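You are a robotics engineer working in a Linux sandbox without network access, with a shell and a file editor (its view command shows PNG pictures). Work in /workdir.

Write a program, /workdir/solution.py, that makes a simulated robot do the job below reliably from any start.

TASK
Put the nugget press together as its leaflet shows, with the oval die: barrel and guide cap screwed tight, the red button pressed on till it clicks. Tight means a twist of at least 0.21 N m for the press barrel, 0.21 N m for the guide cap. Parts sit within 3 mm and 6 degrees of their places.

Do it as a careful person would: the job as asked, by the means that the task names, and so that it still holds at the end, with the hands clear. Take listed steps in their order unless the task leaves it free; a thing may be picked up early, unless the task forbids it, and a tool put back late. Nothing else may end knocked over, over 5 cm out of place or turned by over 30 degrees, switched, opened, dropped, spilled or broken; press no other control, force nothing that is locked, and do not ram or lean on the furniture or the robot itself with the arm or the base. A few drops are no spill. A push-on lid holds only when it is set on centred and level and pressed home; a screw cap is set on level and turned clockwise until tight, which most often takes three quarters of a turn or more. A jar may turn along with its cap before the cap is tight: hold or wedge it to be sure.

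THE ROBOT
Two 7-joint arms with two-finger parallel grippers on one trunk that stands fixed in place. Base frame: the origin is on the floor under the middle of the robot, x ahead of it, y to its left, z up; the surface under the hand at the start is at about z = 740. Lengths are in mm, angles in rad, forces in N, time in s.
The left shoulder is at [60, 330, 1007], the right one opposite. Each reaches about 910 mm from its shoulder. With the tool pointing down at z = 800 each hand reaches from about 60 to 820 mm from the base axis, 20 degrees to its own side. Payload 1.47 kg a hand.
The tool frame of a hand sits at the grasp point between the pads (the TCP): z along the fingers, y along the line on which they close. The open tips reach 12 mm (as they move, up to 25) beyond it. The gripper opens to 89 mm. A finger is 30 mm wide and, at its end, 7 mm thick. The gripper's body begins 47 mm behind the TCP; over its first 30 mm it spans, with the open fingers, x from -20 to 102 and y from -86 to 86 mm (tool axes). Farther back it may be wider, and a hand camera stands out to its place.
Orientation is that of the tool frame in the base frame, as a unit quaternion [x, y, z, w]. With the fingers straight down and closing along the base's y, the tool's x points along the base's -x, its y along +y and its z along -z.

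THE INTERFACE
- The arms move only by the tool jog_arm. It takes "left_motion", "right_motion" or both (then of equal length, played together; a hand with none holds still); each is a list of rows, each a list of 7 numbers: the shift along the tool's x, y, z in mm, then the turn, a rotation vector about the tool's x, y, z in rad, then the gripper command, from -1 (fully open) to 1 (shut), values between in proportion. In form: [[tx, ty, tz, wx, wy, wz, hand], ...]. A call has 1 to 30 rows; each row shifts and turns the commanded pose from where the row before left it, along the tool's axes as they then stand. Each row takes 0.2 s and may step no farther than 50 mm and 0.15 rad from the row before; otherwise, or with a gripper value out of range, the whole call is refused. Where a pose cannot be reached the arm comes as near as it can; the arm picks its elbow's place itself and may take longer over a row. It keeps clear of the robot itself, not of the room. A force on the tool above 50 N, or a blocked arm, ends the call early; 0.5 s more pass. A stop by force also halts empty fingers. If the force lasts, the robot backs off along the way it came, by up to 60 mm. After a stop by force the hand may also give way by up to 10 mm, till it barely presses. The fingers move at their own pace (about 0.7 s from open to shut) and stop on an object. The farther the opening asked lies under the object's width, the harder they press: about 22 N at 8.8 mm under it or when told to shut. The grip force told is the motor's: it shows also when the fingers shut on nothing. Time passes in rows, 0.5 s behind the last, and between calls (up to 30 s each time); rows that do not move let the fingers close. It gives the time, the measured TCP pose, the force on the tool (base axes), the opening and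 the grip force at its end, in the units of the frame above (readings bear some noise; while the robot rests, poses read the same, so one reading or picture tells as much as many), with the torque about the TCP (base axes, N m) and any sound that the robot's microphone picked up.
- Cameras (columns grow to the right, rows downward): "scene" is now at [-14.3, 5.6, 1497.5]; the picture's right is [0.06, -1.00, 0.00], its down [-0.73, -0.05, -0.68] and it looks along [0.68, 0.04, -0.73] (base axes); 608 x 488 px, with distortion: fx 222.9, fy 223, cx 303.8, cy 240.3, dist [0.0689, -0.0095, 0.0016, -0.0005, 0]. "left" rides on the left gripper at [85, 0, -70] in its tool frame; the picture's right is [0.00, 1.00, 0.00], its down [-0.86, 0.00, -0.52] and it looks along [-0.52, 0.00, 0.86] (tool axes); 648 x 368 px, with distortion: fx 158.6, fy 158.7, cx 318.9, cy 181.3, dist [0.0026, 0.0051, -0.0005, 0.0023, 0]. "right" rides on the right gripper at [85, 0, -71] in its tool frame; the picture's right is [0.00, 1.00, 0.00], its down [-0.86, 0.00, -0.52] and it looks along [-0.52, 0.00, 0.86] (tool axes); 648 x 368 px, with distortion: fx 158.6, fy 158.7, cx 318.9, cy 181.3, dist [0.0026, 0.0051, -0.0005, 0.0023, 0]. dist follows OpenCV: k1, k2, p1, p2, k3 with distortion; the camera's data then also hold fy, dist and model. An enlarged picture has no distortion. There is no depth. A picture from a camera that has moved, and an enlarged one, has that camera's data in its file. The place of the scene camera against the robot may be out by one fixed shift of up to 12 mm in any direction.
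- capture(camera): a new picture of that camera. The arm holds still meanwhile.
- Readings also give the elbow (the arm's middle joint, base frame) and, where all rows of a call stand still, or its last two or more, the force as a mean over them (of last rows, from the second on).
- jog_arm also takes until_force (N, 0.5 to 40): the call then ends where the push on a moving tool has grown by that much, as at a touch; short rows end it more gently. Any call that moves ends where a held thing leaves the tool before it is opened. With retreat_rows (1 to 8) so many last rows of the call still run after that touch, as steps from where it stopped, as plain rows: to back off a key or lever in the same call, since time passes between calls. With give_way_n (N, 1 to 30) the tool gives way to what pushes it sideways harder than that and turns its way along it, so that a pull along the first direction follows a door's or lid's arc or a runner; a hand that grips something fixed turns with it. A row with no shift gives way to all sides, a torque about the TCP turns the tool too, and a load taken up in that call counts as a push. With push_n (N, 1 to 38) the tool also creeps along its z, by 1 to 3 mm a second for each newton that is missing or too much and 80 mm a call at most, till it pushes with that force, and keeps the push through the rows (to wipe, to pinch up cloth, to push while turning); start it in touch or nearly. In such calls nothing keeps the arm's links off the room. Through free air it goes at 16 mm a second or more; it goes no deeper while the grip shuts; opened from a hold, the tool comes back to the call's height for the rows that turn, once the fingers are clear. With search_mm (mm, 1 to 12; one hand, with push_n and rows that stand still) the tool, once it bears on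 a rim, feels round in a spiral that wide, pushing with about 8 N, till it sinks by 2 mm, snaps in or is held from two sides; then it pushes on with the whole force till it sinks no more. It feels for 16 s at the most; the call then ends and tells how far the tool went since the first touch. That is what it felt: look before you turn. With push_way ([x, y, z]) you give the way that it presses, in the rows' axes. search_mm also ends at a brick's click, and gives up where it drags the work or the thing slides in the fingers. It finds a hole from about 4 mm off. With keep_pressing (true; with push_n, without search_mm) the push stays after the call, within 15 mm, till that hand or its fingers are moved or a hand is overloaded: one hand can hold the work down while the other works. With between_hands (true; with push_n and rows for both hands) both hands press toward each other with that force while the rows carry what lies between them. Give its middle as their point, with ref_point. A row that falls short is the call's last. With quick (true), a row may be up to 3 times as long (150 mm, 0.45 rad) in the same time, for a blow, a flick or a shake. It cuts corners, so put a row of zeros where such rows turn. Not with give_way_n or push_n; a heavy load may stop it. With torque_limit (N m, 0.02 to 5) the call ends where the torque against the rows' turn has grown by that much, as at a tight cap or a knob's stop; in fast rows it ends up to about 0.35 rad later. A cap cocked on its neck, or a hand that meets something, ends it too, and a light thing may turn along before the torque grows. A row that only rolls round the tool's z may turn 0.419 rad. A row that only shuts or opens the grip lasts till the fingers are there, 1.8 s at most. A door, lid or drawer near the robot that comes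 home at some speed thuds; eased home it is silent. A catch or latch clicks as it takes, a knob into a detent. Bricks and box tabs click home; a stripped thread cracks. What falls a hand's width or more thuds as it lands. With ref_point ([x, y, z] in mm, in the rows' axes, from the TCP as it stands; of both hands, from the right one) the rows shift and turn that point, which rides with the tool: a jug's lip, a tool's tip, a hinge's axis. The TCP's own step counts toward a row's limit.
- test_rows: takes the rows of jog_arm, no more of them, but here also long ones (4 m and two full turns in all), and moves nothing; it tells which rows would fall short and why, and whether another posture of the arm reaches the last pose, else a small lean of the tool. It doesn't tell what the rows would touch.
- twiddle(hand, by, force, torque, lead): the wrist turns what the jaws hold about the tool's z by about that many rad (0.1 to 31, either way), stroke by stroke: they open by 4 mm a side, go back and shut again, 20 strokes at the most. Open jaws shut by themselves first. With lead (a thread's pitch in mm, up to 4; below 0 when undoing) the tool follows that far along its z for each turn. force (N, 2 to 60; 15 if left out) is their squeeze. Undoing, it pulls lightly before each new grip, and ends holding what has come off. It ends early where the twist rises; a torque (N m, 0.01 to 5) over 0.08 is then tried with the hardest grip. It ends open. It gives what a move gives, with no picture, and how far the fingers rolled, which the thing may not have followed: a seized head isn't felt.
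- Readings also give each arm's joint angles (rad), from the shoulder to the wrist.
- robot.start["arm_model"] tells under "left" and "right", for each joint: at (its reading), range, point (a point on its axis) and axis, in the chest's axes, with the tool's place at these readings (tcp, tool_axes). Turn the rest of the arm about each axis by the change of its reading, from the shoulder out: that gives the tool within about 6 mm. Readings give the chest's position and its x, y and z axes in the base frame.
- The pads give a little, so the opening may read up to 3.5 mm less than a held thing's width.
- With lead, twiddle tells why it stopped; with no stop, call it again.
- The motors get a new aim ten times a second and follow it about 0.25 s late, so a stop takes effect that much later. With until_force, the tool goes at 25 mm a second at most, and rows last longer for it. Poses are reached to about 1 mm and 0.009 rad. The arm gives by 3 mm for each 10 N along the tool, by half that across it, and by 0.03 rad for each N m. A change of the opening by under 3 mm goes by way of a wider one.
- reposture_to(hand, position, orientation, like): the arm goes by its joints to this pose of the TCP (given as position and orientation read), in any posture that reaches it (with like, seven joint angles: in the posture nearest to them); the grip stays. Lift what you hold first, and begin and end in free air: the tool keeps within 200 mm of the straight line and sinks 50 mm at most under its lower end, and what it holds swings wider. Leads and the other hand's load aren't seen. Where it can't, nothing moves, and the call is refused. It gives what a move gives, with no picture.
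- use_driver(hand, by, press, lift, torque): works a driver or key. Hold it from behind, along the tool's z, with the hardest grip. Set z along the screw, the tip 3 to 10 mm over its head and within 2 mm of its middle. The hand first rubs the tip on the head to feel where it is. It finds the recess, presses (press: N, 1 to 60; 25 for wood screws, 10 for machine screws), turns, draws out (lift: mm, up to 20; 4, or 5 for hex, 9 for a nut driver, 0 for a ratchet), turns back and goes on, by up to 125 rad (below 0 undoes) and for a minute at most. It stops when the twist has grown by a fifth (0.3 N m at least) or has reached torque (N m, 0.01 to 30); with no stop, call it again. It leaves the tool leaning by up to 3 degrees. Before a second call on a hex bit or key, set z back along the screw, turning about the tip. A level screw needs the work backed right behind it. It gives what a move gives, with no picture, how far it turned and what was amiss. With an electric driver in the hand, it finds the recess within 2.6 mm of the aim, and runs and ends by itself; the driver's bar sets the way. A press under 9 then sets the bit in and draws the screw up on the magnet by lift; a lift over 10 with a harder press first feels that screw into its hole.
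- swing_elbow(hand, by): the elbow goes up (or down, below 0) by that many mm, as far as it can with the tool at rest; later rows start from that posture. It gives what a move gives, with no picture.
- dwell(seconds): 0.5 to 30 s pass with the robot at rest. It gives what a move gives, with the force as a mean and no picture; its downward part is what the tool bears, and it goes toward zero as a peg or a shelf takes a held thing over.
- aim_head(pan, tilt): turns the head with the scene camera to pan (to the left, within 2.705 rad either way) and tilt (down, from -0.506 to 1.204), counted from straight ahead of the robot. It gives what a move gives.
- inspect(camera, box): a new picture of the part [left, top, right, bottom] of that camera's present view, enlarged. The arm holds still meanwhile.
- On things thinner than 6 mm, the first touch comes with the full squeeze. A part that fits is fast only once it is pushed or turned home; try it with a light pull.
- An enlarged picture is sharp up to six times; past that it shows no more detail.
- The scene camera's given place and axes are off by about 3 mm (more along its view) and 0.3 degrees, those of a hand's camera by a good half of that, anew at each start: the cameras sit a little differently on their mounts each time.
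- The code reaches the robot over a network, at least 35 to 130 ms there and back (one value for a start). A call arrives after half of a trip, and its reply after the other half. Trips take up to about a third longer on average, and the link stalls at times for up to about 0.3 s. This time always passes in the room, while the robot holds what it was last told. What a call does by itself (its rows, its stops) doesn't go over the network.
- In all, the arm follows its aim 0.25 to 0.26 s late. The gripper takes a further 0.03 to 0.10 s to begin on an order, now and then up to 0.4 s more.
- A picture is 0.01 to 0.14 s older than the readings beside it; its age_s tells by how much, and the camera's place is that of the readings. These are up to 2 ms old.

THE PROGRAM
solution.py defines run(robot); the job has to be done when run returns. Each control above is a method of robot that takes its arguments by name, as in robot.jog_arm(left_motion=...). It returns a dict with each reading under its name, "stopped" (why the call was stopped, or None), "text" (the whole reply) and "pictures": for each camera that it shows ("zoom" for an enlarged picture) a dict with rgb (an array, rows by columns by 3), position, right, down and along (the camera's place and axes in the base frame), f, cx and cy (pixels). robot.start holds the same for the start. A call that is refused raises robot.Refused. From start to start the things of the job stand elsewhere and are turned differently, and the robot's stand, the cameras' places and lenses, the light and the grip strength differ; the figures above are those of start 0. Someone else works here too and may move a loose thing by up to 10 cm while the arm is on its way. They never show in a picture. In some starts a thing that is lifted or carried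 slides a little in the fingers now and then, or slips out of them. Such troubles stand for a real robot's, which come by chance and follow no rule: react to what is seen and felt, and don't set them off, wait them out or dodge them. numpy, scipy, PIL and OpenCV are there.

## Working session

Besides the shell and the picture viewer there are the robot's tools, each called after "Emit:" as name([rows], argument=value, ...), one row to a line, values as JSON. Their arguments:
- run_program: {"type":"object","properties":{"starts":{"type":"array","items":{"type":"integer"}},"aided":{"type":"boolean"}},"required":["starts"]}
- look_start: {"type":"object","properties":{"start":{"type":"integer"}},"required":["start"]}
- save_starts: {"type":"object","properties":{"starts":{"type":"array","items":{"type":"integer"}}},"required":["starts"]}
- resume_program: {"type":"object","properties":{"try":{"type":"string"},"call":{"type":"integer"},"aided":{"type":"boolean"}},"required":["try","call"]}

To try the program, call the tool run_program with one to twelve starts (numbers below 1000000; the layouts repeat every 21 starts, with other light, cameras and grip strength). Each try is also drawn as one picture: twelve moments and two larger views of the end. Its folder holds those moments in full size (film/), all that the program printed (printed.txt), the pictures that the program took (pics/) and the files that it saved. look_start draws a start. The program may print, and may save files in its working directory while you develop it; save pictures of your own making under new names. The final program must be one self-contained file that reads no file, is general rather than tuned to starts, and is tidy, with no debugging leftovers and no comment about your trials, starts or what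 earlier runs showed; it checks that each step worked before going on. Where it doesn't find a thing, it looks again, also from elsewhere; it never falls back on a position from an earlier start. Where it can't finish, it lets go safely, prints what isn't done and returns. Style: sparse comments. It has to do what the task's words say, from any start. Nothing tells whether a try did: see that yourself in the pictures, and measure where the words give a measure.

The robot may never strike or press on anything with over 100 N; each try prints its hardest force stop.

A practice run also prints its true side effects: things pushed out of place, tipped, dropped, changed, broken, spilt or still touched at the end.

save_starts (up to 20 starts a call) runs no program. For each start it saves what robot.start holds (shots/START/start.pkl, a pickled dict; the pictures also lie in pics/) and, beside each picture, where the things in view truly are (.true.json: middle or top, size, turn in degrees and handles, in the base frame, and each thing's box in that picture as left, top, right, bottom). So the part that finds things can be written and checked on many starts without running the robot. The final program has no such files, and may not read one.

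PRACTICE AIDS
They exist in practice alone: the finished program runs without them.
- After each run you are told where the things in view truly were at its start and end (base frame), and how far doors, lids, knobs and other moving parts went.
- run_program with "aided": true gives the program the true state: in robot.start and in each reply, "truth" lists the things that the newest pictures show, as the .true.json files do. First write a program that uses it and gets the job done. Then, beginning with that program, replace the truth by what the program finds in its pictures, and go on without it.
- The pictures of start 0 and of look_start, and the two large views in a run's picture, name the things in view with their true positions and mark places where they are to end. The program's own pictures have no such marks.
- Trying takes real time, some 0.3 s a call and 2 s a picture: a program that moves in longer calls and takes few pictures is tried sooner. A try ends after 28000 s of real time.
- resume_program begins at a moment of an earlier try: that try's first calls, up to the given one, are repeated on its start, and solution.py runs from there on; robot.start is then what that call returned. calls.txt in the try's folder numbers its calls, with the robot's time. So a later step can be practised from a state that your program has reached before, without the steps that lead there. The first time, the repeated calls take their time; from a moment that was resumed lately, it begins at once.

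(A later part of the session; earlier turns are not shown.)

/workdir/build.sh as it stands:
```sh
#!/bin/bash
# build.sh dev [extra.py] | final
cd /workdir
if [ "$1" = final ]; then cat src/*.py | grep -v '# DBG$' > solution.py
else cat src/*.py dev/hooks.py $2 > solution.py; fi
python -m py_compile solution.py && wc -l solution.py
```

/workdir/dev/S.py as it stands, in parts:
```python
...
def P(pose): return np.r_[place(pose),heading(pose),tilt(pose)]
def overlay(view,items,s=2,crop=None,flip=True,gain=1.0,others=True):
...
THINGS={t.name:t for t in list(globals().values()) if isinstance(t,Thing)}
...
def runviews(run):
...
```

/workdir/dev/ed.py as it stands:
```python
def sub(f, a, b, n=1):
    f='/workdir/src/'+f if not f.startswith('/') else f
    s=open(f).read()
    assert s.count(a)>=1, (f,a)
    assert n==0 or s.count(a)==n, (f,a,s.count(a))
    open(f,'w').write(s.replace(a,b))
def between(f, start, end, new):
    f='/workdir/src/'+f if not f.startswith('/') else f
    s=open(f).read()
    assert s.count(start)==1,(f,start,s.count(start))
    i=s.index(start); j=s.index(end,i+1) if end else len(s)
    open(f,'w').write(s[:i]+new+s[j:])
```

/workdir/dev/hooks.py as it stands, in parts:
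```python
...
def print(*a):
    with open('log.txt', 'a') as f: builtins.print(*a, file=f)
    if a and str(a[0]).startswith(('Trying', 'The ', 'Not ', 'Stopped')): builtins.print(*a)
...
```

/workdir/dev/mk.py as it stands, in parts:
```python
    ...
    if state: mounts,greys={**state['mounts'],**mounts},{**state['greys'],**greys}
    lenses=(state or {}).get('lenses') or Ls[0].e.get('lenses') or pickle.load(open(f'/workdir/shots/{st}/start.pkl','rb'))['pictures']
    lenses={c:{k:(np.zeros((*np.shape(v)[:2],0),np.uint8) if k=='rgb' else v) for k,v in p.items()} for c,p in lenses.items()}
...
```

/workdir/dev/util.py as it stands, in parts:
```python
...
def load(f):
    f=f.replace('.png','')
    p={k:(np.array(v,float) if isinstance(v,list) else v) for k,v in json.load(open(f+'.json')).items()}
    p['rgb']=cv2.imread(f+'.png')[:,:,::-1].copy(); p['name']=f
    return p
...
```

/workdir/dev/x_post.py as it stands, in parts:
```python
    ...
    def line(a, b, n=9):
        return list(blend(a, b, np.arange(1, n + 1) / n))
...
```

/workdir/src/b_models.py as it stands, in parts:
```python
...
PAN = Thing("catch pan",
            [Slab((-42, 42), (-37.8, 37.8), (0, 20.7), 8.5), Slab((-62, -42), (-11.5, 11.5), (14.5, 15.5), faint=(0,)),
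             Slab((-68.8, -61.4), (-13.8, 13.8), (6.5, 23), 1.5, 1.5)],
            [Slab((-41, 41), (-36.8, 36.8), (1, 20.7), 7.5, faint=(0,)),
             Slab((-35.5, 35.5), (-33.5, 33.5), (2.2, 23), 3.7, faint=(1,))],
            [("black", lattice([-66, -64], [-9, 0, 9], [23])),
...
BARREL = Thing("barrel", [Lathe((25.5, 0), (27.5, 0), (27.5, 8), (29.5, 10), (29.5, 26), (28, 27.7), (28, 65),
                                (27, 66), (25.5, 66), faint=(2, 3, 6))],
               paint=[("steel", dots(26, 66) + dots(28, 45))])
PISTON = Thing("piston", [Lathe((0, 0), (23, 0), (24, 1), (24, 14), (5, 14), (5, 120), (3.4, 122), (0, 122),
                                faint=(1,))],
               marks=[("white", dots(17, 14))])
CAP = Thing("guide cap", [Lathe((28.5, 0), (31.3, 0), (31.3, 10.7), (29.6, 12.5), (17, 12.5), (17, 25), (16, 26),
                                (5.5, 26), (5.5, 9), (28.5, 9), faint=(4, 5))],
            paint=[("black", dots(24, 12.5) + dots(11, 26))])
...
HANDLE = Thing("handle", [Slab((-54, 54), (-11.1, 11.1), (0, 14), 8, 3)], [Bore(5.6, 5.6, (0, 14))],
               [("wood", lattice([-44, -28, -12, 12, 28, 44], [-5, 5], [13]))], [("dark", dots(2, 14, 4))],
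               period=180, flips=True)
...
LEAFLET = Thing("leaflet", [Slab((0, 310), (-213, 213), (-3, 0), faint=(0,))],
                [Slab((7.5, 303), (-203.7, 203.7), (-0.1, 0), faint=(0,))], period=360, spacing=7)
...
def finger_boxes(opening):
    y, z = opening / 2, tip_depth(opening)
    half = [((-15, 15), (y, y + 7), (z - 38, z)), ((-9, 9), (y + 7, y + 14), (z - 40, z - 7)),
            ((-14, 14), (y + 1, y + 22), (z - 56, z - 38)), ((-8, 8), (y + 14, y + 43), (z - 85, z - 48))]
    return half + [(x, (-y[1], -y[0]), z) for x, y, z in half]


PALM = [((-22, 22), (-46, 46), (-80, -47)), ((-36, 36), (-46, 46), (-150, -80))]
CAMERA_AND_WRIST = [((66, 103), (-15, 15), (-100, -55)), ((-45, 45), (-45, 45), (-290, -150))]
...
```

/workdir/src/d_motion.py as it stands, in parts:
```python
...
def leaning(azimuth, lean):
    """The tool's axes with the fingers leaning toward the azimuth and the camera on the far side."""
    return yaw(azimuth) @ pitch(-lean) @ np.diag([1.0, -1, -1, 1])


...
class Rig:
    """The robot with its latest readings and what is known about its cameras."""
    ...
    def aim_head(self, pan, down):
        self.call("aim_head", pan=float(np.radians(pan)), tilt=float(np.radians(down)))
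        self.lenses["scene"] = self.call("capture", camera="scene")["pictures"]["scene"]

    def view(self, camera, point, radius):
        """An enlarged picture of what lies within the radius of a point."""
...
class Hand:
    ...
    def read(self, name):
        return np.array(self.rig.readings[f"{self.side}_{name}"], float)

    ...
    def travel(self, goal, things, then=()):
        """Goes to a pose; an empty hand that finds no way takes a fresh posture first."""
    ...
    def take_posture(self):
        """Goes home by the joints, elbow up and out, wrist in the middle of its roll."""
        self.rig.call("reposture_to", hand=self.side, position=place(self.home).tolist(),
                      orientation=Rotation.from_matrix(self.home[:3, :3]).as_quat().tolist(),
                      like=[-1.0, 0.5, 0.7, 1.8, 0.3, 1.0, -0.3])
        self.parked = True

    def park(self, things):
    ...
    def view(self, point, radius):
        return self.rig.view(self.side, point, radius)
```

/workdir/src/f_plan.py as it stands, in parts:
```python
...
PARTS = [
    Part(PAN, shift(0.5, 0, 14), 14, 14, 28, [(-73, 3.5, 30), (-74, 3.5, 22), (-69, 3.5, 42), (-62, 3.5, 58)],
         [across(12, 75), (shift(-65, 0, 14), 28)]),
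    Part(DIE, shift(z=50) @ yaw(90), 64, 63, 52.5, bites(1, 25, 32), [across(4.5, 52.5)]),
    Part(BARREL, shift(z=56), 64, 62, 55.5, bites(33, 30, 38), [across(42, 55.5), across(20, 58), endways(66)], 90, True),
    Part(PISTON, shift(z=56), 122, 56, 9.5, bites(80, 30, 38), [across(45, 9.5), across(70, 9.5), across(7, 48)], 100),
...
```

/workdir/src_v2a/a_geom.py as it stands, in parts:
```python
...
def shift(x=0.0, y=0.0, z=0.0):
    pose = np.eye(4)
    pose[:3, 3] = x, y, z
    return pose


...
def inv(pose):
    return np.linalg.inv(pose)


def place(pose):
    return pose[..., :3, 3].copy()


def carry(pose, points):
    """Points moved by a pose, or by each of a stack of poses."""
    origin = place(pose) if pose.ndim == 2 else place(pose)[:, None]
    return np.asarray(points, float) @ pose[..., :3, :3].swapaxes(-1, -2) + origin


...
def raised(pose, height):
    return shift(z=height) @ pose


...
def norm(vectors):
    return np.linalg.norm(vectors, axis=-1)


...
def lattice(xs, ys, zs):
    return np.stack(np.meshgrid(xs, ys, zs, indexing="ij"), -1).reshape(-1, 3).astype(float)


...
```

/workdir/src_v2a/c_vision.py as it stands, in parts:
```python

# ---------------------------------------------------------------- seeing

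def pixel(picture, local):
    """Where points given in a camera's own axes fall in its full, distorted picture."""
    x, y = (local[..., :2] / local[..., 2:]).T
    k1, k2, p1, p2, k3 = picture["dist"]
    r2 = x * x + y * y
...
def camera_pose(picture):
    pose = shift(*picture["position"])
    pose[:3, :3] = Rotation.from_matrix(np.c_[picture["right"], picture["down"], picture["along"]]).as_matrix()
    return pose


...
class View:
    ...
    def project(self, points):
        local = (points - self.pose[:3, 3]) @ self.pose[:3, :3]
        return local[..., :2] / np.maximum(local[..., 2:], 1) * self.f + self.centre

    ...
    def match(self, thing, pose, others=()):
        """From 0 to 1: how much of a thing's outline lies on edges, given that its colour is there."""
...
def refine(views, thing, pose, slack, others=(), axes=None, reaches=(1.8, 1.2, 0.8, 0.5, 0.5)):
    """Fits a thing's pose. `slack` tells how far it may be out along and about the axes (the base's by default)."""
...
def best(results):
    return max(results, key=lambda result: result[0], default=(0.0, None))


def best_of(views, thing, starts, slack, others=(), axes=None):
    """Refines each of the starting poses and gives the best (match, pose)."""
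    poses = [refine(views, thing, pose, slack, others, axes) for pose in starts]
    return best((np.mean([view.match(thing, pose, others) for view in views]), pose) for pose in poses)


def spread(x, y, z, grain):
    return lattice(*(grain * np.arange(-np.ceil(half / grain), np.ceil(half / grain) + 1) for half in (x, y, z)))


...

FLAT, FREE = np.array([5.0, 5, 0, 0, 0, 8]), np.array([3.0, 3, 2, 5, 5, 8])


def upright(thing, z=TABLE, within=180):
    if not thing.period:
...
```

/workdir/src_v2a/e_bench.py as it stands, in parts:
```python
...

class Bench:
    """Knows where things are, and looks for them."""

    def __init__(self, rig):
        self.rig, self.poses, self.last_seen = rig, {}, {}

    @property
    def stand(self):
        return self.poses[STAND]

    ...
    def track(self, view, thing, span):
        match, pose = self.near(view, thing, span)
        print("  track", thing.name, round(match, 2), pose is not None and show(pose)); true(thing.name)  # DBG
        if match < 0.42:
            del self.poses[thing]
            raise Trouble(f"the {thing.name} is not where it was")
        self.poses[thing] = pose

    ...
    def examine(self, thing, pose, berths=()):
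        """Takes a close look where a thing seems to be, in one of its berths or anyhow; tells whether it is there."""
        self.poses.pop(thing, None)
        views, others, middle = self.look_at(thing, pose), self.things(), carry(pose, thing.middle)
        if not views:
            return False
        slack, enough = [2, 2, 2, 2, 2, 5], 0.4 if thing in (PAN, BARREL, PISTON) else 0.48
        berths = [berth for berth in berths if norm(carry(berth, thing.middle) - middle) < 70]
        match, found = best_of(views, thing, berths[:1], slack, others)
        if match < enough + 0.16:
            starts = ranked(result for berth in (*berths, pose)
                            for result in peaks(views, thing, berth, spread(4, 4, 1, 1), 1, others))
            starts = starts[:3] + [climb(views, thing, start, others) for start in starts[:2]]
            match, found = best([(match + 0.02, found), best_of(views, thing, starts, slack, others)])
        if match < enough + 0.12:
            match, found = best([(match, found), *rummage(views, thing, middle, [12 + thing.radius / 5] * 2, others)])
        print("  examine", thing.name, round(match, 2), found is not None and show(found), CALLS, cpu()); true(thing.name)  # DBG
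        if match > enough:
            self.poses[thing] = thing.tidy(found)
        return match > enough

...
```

View /tmp/m.png

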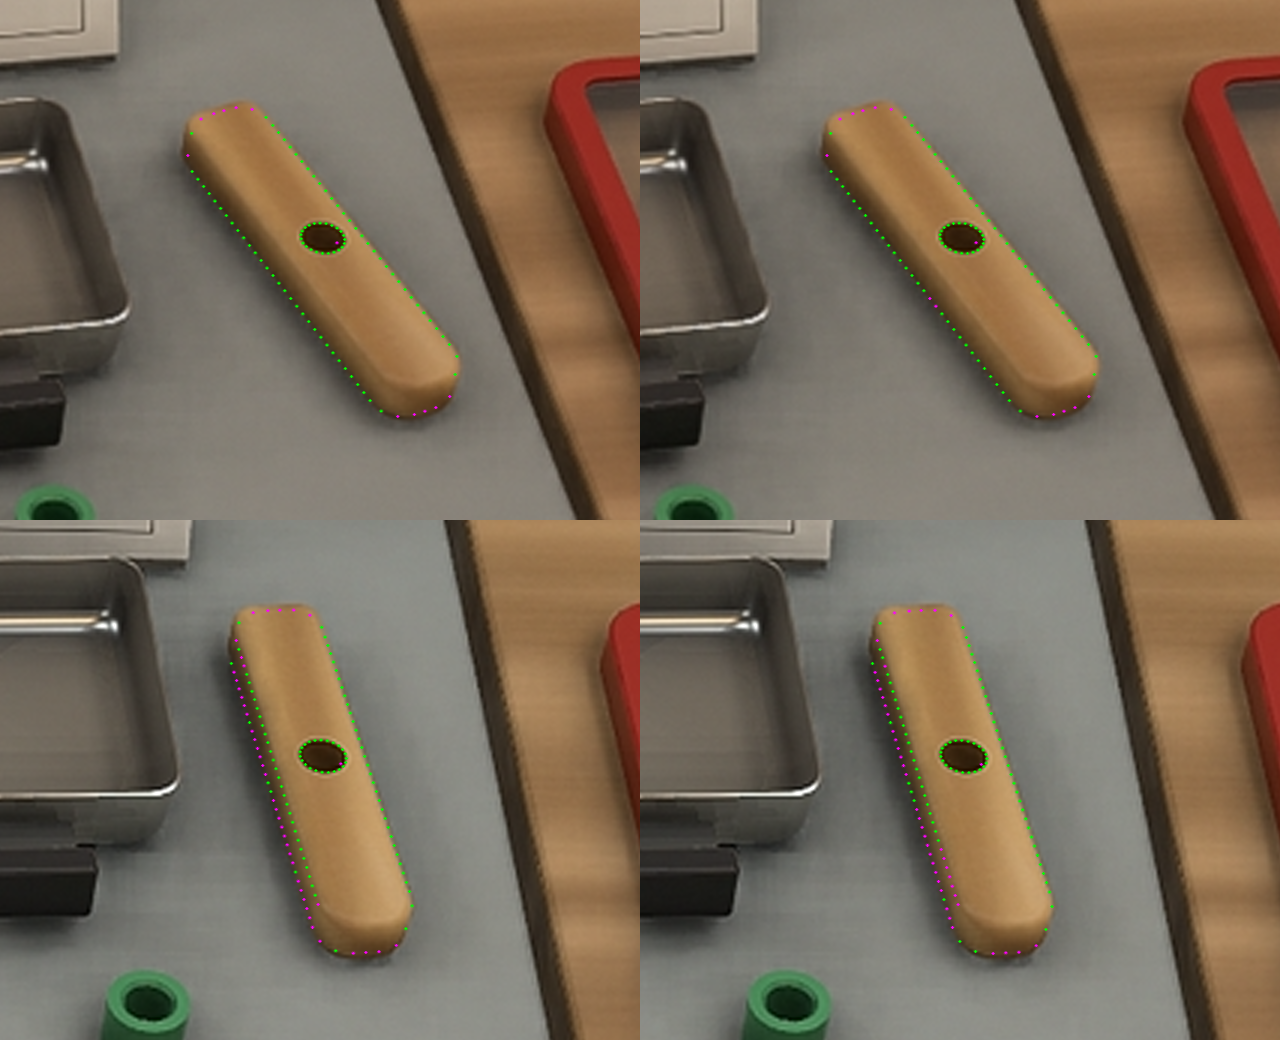

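```bash
cd /workdir; cat dev/texam.py; python - <<'E'
import sys; sys.path.insert(0,'dev')
from ed import *
between('c_vision.py','def best_of(','def spread(','''def agreement(views, thing, pose, others):
    """The mean match of a pose in the views, which may be out by a little against each other."""
    poses = [refine([view], thing, pose, PLAY, others, reaches=[0.7] * (len(views) > 1)) for view in views]
    return np.mean([view.match(thing, pose, others) for view, pose in zip(views, poses)])


def best_of(views, thing, starts, slack, others=(), axes=None):
    """Refines each of the starting poses and gives the best (match, pose)."""
    poses = [refine(views, thing, pose, slack, others, axes) for pose in starts]
    return best((agreement(views, thing, pose, others), pose) for pose in poses)


''')
sub('c_vision.py','''FLAT, FREE = np.array([5.0, 5, 0, 0, 0, 8]), np.array([3.0, 3, 2, 5, 5, 8])


''','')
sub('c_vision.py','''# ---------------------------------------------------------------- seeing

''','''# ---------------------------------------------------------------- seeing

FLAT, FREE, PLAY = np.array([[5, 5, 0, 0, 0, 8], [3, 3, 2, 5, 5, 8], [0.2, 0.2, 0.2, 0, 0, 0]])


''')
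sub('e_bench.py','if match < 0.42:','if match < 0.35:')
E
cat > dev/tseat.py <<'E'
# all logged checks at the seat: quick fit with and without play
exec(open('/workdir/dev/S.py').read())
import re,collections
D=collections.defaultdict(list)
for f in sorted(g for r in sys.argv[1:] for g in glob.glob(f'/workdir/runs/{r}*/log.txt')):
    run=f.split('/')[-2]; Ls=runviews(run)
    for m in re.finditer(r'examine ([a-z ]+?) ([\d.]+) \[([^\]]*)\] \[(\d+)\]',open(f).read()):
        thing=THINGS[m[1]]; n=int(m[4]); ls=[l for l in Ls if l.n<=n][-2:]; p=np.array(m[3].split(),float)
        part=[q for q in PARTS if q.thing is thing][0]; seat=ls[0].e['poses']['stand']@part.seat
        if norm(p[:3]-place(seat))>4: continue
        views=[l.v for l in ls]; others=[(t,q) for t,q in ls[0].things if t is not thing and t is not LEAFLET]
        pose=refine(views,thing,seat,[2,2,2,2,2,5],others)
        D[m[1]].append((np.mean([v.match(thing,pose,others) for v in views]),agreement(views,thing,pose,others),float(m[2]),
            best_of(views,thing,[seat@shift(-7,0,0) if thing is PAN else raised(seat,6)],[2,2,2,2,2,5],others)[0]))
        for l in ls: l._v=None
for k,v in D.items():
    v=np.array(v); print(k,len(v),'old',np.sort(v[:,0])[:4],'new',np.sort(v[:,1])[:4],'med',np.median(v,0),'off-start',np.sort(v[:,3])[[0,len(v)//4,len(v)//2,-1]])
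E
python dev/tseat.py 020 024
```

```text
# offline: examine on logged views.  usage: run:call:THING ...
import sys; sys.path.insert(0,'/workdir/dev')
from S import *
ims=[]
for arg in sys.argv[1:]:
    run,n,name=arg.split(':'); n=int(n); thing=globals()[name]
    Ls=runviews(run); vs=[l for l in Ls if l.n<=n][-2:]
    b=Bench(None); b.poses={t:p for t,p in vs[-1].things if t is not thing and not (t is LEAFLET and tilt(p)<30)}
    b.look_at=lambda *a:[l.v for l in vs]
    part=[p for p in PARTS if p.thing is thing][0]
    j=Job.__new__(Job); j.bench=b; t=time.time()
    ok=b.examine(thing,shift(*vs[0].e['point'])@shift(*-thing.middle),j.berths(part))
    print(arg,ok,ok and carry(b.poses[thing],thing.middle),'true',[(x['centre'],x['yaw'],x['tilt']) for l in vs[:1] for x in l.e['truth'] or [] if thing.name.split()[-1] in x['name'].split()[-1]],'t',round(time.time()-t))
    ims+=[overlay(l.v,[(thing,b.poses[thing])] if ok else [],1) for l in vs]
grid(ims,2 if len(ims)<6 else 4)
catch pan 20 old [0.43 0.45 0.47 0.47] new [0.41 0.46 0.48 0.48] med [0.54 0.54 0.56 0.12] off-start [0.02 0.1  0.12 0.18]
oval die 10 old [0.68 0.73 0.75 0.79] new [0.74 0.77 0.78 0.79] med [0.81 0.81 0.81 0.44] off-start [0.36 0.39 0.45 0.49]
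barrel 10 old [0.55 0.61 0.62 0.62] new [0.57 0.63 0.66 0.69] med [0.67 0.69 0.67 0.3 ] off-start [0.25 0.26 0.3  0.37]
piston 10 old [0.57 0.58 0.59 0.59] new [0.59 0.59 0.59 0.6 ] med [0.61 0.61 0.62 0.52] off-start [0.47 0.5  0.53 0.61]
guide cap 10 old [0.46 0.59 0.59 0.62] new [0.55 0.63 0.67 0.67] med [0.62 0.68 0.63 0.36] off-start [0.27 0.35 0.37 0.42]
sleeve 10 old [0.82 0.82 0.84 0.84] new [0.83 0.83 0.84 0.84] med [0.85 0.85 0.84 0.48] off-start [0.4  0.44 0.49 0.56]
handle 22 old [0.64 0.65 0.66 0.66] new [0.64 0.65 0.65 0.65] med [0.69 0.7  0.69 0.37] off-start [0.21 0.3  0.37 0.63]
button 9 old [0.78 0.79 0.81 0.81] new [0.78 0.79 0.81 0.81] med [0.81 0.82 0.81 0.35] off-start [0.28 0.31 0.35 0.38]
```

```bash
cd /workdir; python - <<'E'
import sys; sys.path.insert(0,'dev')
from ed import *
sub('e_bench.py','''class Bench:
''','''CLARITY = {PAN: 0.53, PISTON: 0.62, BARREL: 0.65, CAP: 0.67, HANDLE: 0.7}  # a good match where edges are faint


class Bench:
''')
sub('e_bench.py','slack, enough = [2, 2, 2, 2, 2, 5], 0.4 if thing in (PAN, BARREL, PISTON) else 0.48','''slack, (enough, sure) = [2, 2, 2, 2, 2, 5], CLARITY.get(thing, 0.78) * np.array([0.65, 0.83])''')
sub('e_bench.py','if match < enough + 0.16:','if match < sure:')
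sub('e_bench.py','if match < enough + 0.12:','if match < sure:')
E
sed -n '/def examine/,/return match > enough/p' src/e_bench.py | cut -c1-150
```

```text
    def examine(self, thing, pose, berths=()):
        """Takes a close look where a thing seems to be, in one of its berths or anyhow; tells whether it is there."""
        self.poses.pop(thing, None)
        views, others, middle = self.look_at(thing, pose), self.things(), carry(pose, thing.middle)
        if not views:
            return False
        slack, (enough, sure) = [2, 2, 2, 2, 2, 5], CLARITY.get(thing, 0.78) * np.array([0.65, 0.83])
        berths = [berth for berth in berths if norm(carry(berth, thing.middle) - middle) < 70]
        match, found = best_of(views, thing, berths[:1], slack, others)
        if match < sure:
            starts = ranked(result for berth in (*berths, pose)
                            for result in peaks(views, thing, berth, spread(4, 4, 1, 1), 1, others))
            starts = starts[:3] + [climb(views, thing, start, others) for start in starts[:2]]
            match, found = best([(match + 0.02, found), best_of(views, thing, starts, slack, others)])
        if match < sure:
            match, found = best([(match, found), *rummage(views, thing, middle, [12 + thing.radius / 5] * 2, others)])
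        print("  examine", thing.name, round(match, 2), found is not None and show(found), CALLS, cpu()); true(thing.name)  # DBG
        if match > enough:
            self.poses[thing] = thing.tidy(found)
        return match > enough
```

```bash
cd /workdir; grep -B8 -A1 "set down \[ 652.7" runs/024_start15/log.txt | cut -c1-200; grep -B8 "set down \[ 692.2" runs/024_start14/log.txt | cut -c1-200;  grep -B8 "set down \[703.2" runs/024_start12/log.txt | cut -c1-200; grep -h STOP runs/02[0-4]*/log.txt | cut -c1-150 | head; sed -n '462,476p' runs/024_start15/calls.txt
```

```text
      true guide cap [655.0, -190.0, 753.0] -125.0 178 [740.0, 767.0]
  track guide cap 0.56 [ 650.7 -184.7  765.8  175.2  178.6]
      true guide cap [655.0, -190.0, 753.0] -125.0 178 [740.0, 767.0]
  at grip [ 0.1  0.3 -0.1] [-0.4  0.2  0.7]
  width 62.1 28.3 [0.5 0.7 0. ]
  lowered [ 653.1 -121.   779.1  -72.8   57.8] [-0.6  0.5  2.7]
  lowered [ 652.5 -120.6  779.2  -72.8   57.8] [ 0.3 -0.3  2.4]
  lowered [ 652.7 -120.3  779.3  -72.8   57.8] [ 0.8  0.  -0.7]
  set down [ 652.7 -120.3  779.3  -72.8   57.8] [ 0.8  0.  -0.7]
  examine guide cap 0.14 [ 622.6 -122.   766.7  163.9  132.7] [482] cpu 487
      true portion sleeve [695.0, -171.0, 749.0] -157.0 90 [737.0, 761.0]
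  track sleeve 0.77 [ 692.4 -165.   749.2  -66.7   89.1]
      true portion sleeve [695.0, -171.0, 749.0] -157.0 90 [737.0, 761.0]
  at grip [ 0.4 -0.8  0.4] [-0.3 -0.7 -0.4]
  width 19.1 24.8 [ 0.4 -1.2 -0.5]
  lowered [ 692.1 -199.6  749.1    0.     6.2] [ 0.  -0.5  2.1]
  lowered [ 692.1 -199.7  749.     0.     6.2] [-0.1 -0.9  2.1]
  lowered [ 692.2 -199.7  748.7    0.     6.3] [-0.4 -0.9  3.4]
  set down [ 692.2 -199.7  748.7    0.     6.3] [-0.4 -0.9  3.4]
  plan piston left 9.5 az/lean [(-18, 63), (90, -30)] [703.2 120.3 739.  -90.    0. ] cpu 332
  track piston 0.75 [683.8 112.9 764.4 -17.5  93. ]
      true press piston [625.0, 132.0, 762.0] -97.0 93 [728.0, 795.0]
  track piston 0.45 [688.8 111.2 764.4 -17.4  93. ]
      true press piston [625.0, 132.0, 762.0] -97.0 93 [728.0, 795.0]
  at grip [0.2 0.1 0.1] [ 0.4  0.1 -0.5]
  width 9.6 27.5 [ 0.4 -0.4  0. ]
  lowered [703.2 121.  735.3 -89.8   0.3] [ 0.8 -0.5 -1.3]
  set down [703.2 121.  735.3 -89.8   0.3] [ 0.8 -0.5 -1.3]
   #828 STOP stopped in row 12 (right hand): the held thing left the tool; the commanded pose is now the measured one
   #512 STOP stopped in row 15 (right hand): the held thing left the tool; the commanded pose is now the measured one
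   #173 STOP stopped in row 14 (right hand): the held thing left the tool; the commanded pose is now the measured one
   #1116 STOP stopped in row 11 (right hand): the held thing left the tool; the commanded pose is now the measured one
   #1596 STOP stopped in row 20 (left hand): the held thing left the tool; the commanded pose is now the measured one
462 1005.7 s jog_arm
463 1007.1 s jog_arm
464 1008.9 s jog_arm
465 1010.7 s jog_arm
466 1012.3 s jog_arm
467 1012.8 s test_rows
468 1018.7 s jog_arm
469 1020.4 s jog_arm
470 1021.4 s jog_arm
471 1022.4 s jog_arm
472 1023.8 s jog_arm
473 1024.8 s jog_arm
474 1029.1 s jog_arm
475 1029.4 s test_rows
476 1033.6 s jog_arm
```

```bash
cd /workdir; cat > /tmp/v.py <<'E'
exec(open('/workdir/dev/S.py').read())
ims=[]
for run in ('024_start13','024_start12','024_start14','024_start15'):
    l=[l for l in runviews(run) if l.e['load'] and l.e['load'][0][0]=='piston'][0]
    pose=l.e['load'][0][1]; others=[(t,p) for t,p in l.things if t is not PISTON]
    m,p=best_of([l.v],PISTON,[pose],[1.5, 0.4, 1.0, 0.3, 1.5, 2],others); print(l.n,m,P(p),[(t['centre'],t['foot_top_z']) for t in l.e['truth'] if 'piston' in t['name']])
    ims.append(overlay(l.v,[(PISTON,p)],2,(640,520)))
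cv2.imwrite('/tmp/m.png',np.vstack([np.hstack(ims[:2]),np.hstack(ims[2:4])]))
E
python /tmp/v.py
```

```text
341 0.39672088623046875 [723.58  28.55 878.1   -0.15   0.08] [([724.0, 29.0, 939.0], [878.0, 1000.0])]
423 0.46507084369659424 [724.03 -20.1  877.71 -79.87   0.35] [([724.0, -20.0, 938.0], [877.0, 1000.0])]
432 0.45166927576065063 [721.05 -70.23 876.74   0.05   0.03] [([721.0, -70.0, 938.0], [877.0, 999.0])]
381 0.48776835203170776 [723.18  29.96 877.13  -0.04   0.14] [([723.0, 30.0, 938.0], [877.0, 999.0])]
```

View /tmp/m.png

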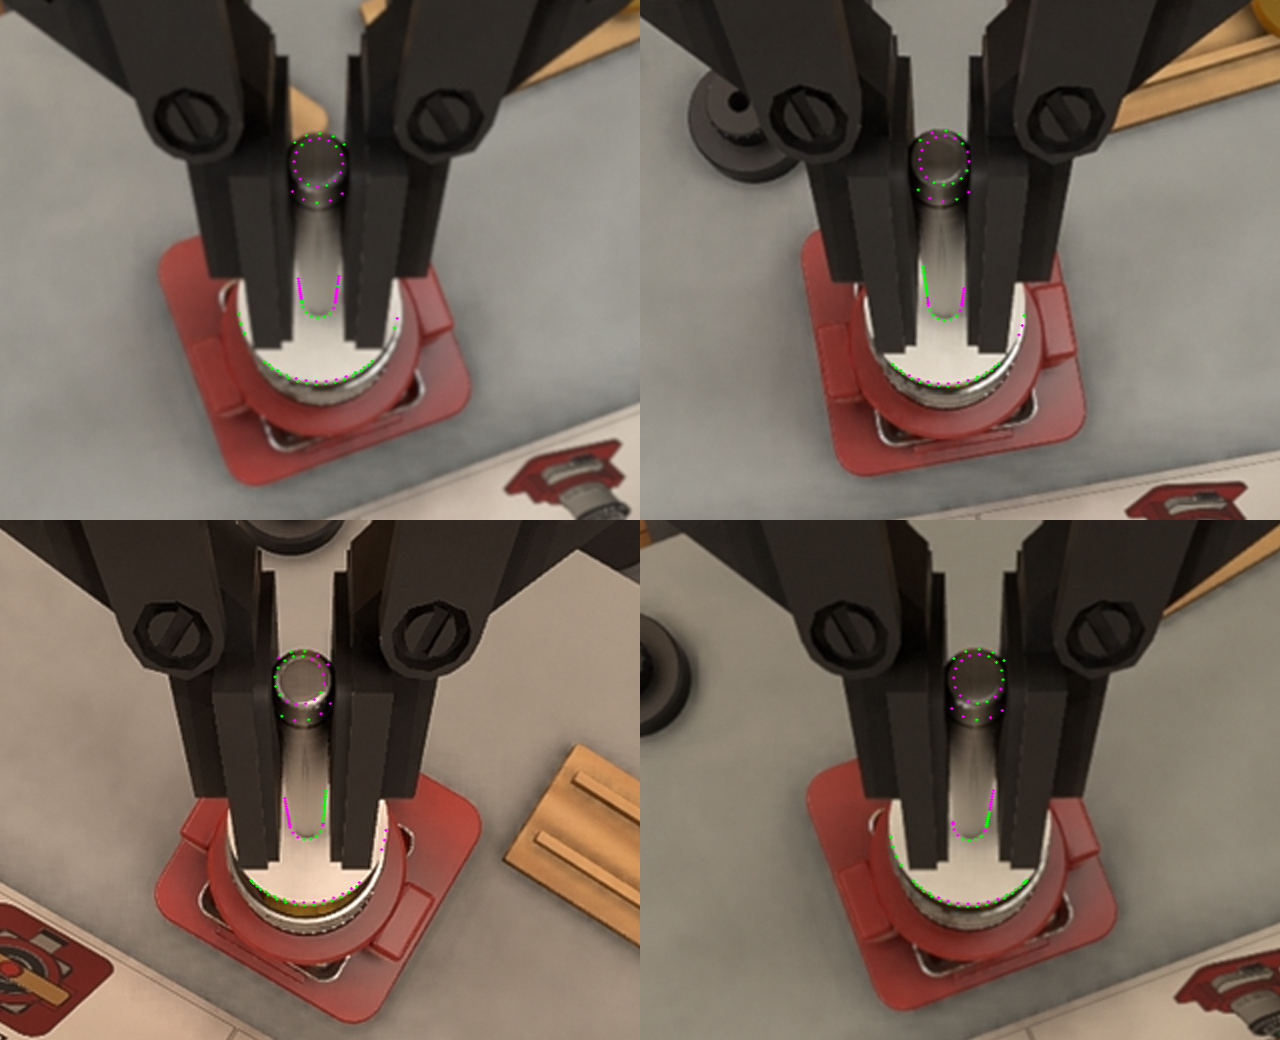

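```bash
cd /workdir; cat > dev/x_hand.py <<'E'

def run(robot):
    rig = Rig(robot)
    for h in rig.hands.values(): h.take_posture()
    rig.aim_head(0, 45)
    out = []
    for side, poses in (('right', [shift(520, -20, 1000) @ leaning(90, 50), shift(560, -60, 980) @ leaning(45, 35), shift(600, -100, 1000) @ leaning(0, 70)]), ('left', [shift(520, 20, 1000) @ leaning(-90, 50)])):
        hand = rig.hands[side]
        for t in poses:
            hand.travel(t, [])
            v = rig.view('scene', carry(hand.pose, [0, 0, -110]), 190)
            out.append((hand.pose, hand.width, hand.read('joint angles')))
        if side == 'right':
            for t in (shift(520, -100, 1000) @ leaning(0, 0), shift(480, -100, 1000) @ leaning(0, -30)):
                hand.travel(t, [])
                v = rig.view('scene', carry(hand.pose, [0, 0, -110]), 190)
                out.append((hand.pose, hand.width, hand.read('joint angles')))
        hand.park([])
    pickle.dump(out, open('hands.pkl', 'wb'))
E
./build.sh dev dev/x_hand.py
```

```text
1846 solution.py
```

Emit:
run_program(starts=[0], aided=true)

```text
start 0: the program ran to its end; ended at 59 s after 61 calls; force stops 0; side effects: none; picture: runs/025_start0/film.png
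truly, at the start (base frame, mm): catch pan middle [722.0, -132.0, 751.0], turned -93.0 degrees; oval die middle [608.0, 189.0, 758.0], turned -57.0 degrees; press piston middle [735.0, 253.0, 801.0], turned -86.0 degrees; portion sleeve middle [559.0, -181.0, 747.0], turned 176.0 degrees; press handle middle [691.0, -207.0, 747.0], turned -6.0 degrees; press barrel middle [704.0, 158.0, 773.0], turned -88.0 degrees; guide cap middle [584.0, -89.0, 753.0], turned 85.0 degrees; handle button middle [603.0, -159.0, 748.0], turned 33.0 degrees; die board middle [598.0, 231.0, 747.0], turned -77.0 degrees; noodle die middle [588.0, 272.0, 758.0], turned -77.0 degrees; nugget press stand middle [713.0, 30.0, 772.0], turned -90.0 degrees; party box cover middle [628.0, -372.0, 757.0], turned 0.0 degrees; enamel pot cover middle [598.0, 440.0, 761.0], turned -90.0 degrees
truly, at the end (base frame, mm): catch pan middle [722.0, -132.0, 751.0], turned -93.0 degrees; oval die middle [608.0, 189.0, 758.0], turned -57.0 degrees; press piston middle [735.0, 253.0, 801.0], turned -86.0 degrees; portion sleeve middle [559.0, -181.0, 747.0], turned 176.0 degrees; press handle middle [691.0, -207.0, 747.0], turned -6.0 degrees; press barrel middle [704.0, 158.0, 773.0], turned -88.0 degrees; guide cap middle [584.0, -89.0, 753.0], turned 85.0 degrees; handle button middle [603.0, -159.0, 748.0], turned 33.0 degrees; gold divider middle [568.0, -537.0, 768.0], turned -90.0 degrees; gold divider middle [568.0, -507.0, 768.0], turned -90.0 degrees; charcoal cartridge middle [588.0, 630.0, 761.0], turned -90.0 degrees; divider holder middle [568.0, -522.0, 749.0], turned -90.0 degrees; oil filter pot middle [723.0, 525.0, 790.0], turned -90.0 degrees; enamel pot cover middle [598.0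, 440.0, 761.0], turned -90.0 degrees; filter bowl middle [723.0, 697.0, 772.0], turned -90.0 degrees; roll rack middle [730.0, -660.0, 749.0], turned 0.0 degrees
```

```bash
cd /workdir; cat > /tmp/v.py <<'E'
exec(open('/workdir/dev/S.py').read())
import pickle
H=pickle.load(open('/workdir/runs/025_start0/hands.pkl','rb'))
ims=[]
for l,(T,w,j) in zip(runviews('025_start0'),H):
    print(j)
    im=np.ascontiguousarray(l.v.rgb[:,:,::-1].astype(np.uint8))
    for k,box in enumerate(finger_boxes(w)+PALM+CAMERA_AND_WRIST):
        c=l.v.project(carry(T,lattice(*box)))
        for a in range(8):
            for b in (1,2,4):
                if not a&b: cv2.line(im,tuple(np.round(c[a]*8).astype(int)),tuple(np.round(c[a|b]*8).astype(int)),(0,255,0) if k>=8 else (255,255,0),1,cv2.LINE_AA,3)
    ims.append(im)
cv2.imwrite('/tmp/m.png',np.vstack([np.hstack(ims[:2]),np.hstack(ims[2:4]),np.hstack(ims[4:6])]))
E
python /tmp/v.py
```

```text
[-0.56  0.16  0.94  2.05  0.94  0.89 -1.78]
[-0.43  0.02  0.91  2.23  0.48  0.35 -0.72]
[ 1.44  0.4  -0.77  2.31  0.95 -0.66 -0.27]
[ 0.34  0.8   0.33  0.81  2.91 -1.55 -2.56]
[-0.2   0.57  0.86  1.37 -0.12  1.82  0.65]
[-0.55  0.14  0.93  2.06  0.96  0.89 -1.8 ]
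```

View /tmp/m.png

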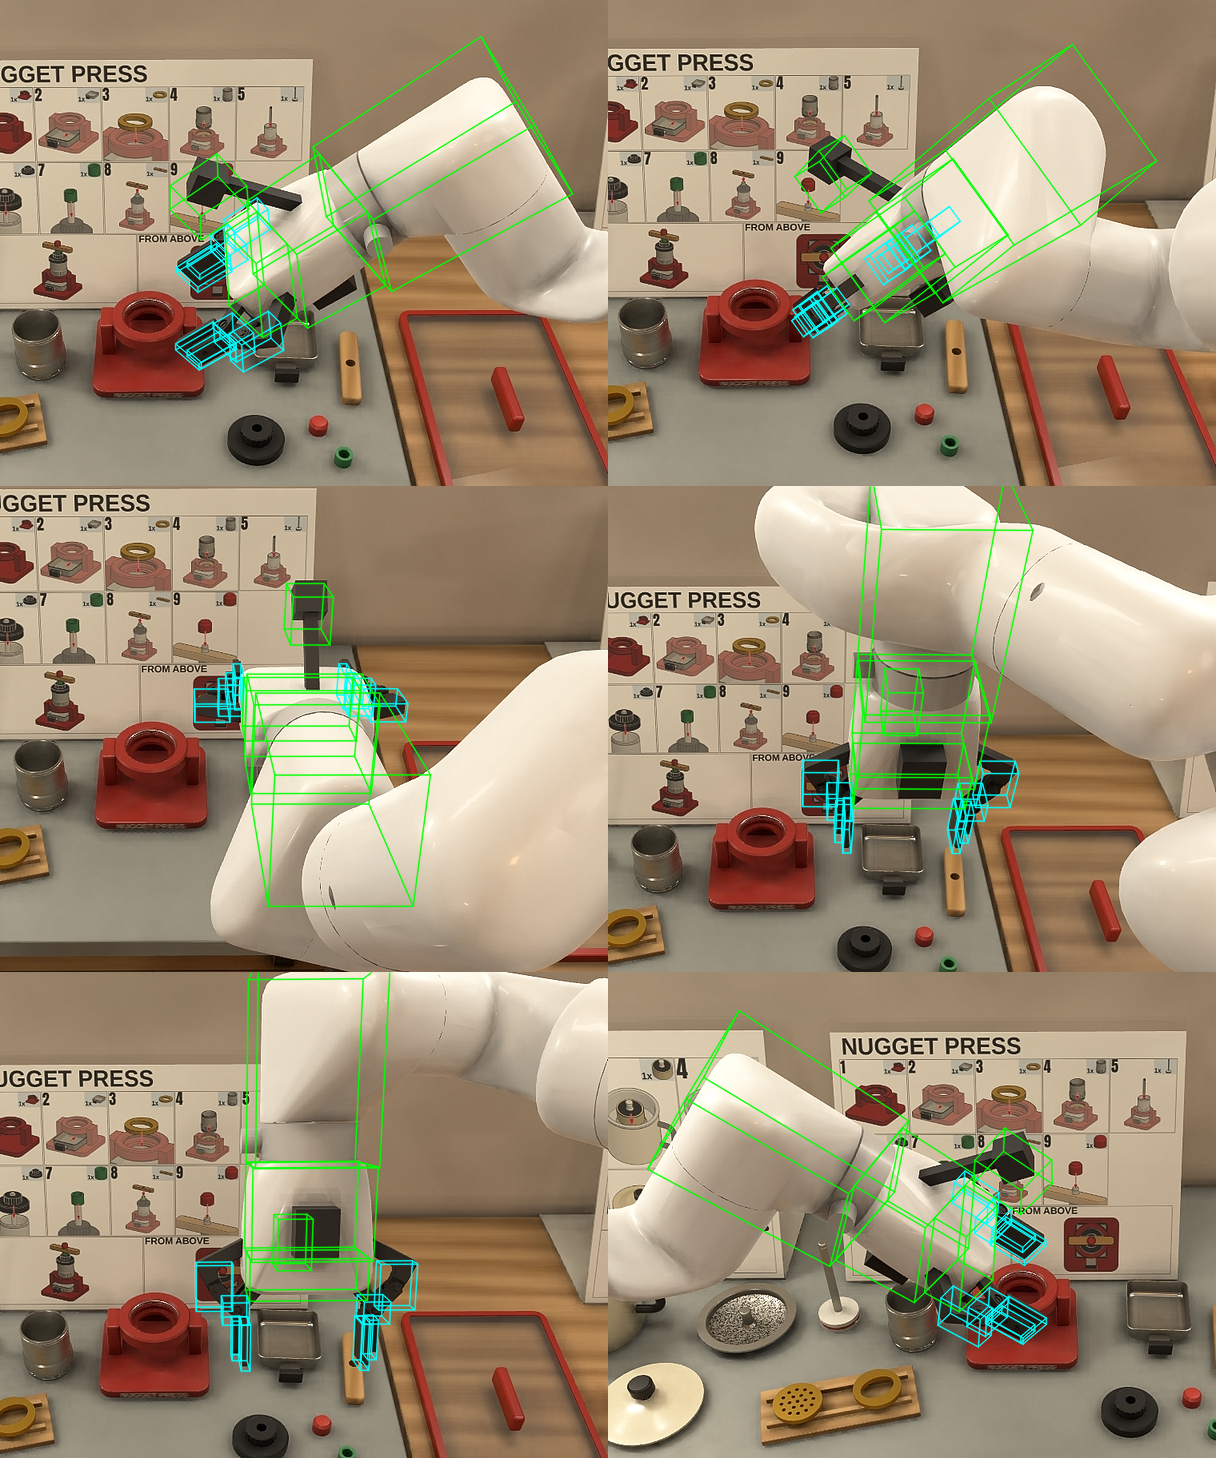

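```bash
cd /workdir; cat > /tmp/v.py <<'E'
exec(open('/workdir/dev/S.py').read())
import pickle
ims=[]
for st,sy in ((0,30),(1,-70)):
    p=pickle.load(open(f'/workdir/shots/{st}/start.pkl','rb'))['pictures']['scene']
    C=camera_pose(p)
    xs=np.arange(1100,200,-2.); ys=np.arange(800,-900,-2.)+sy
    pts=lattice(xs,ys,[740]); uv=pixel(p,carry(inv(C),pts)).reshape(len(xs),len(ys),2).astype(np.float32)
    im=cv2.remap(np.ascontiguousarray(p['rgb'][:,:,::-1]),uv,None,cv2.INTER_CUBIC)
    for x in range(300,1001,100):
        r=int((1100-x)/2); cv2.line(im,(0,r),(30,r),(0,255,255)); cv2.line(im,(820,r),(850,r),(0,255,255)); cv2.putText(im,str(x),(32,r+4),0,0.4,(0,255,255))
    for y in range(-800,801,200):
        c=int((800-y)/2); cv2.line(im,(c,430),(c,450),(0,255,255)); cv2.putText(im,str(y),(c+2,440),0,0.4,(0,255,255))
    ims.append(im)
cv2.imwrite('/tmp/m.png',np.vstack(ims))
E
python /tmp/v.py
```

```text
(no output)
```

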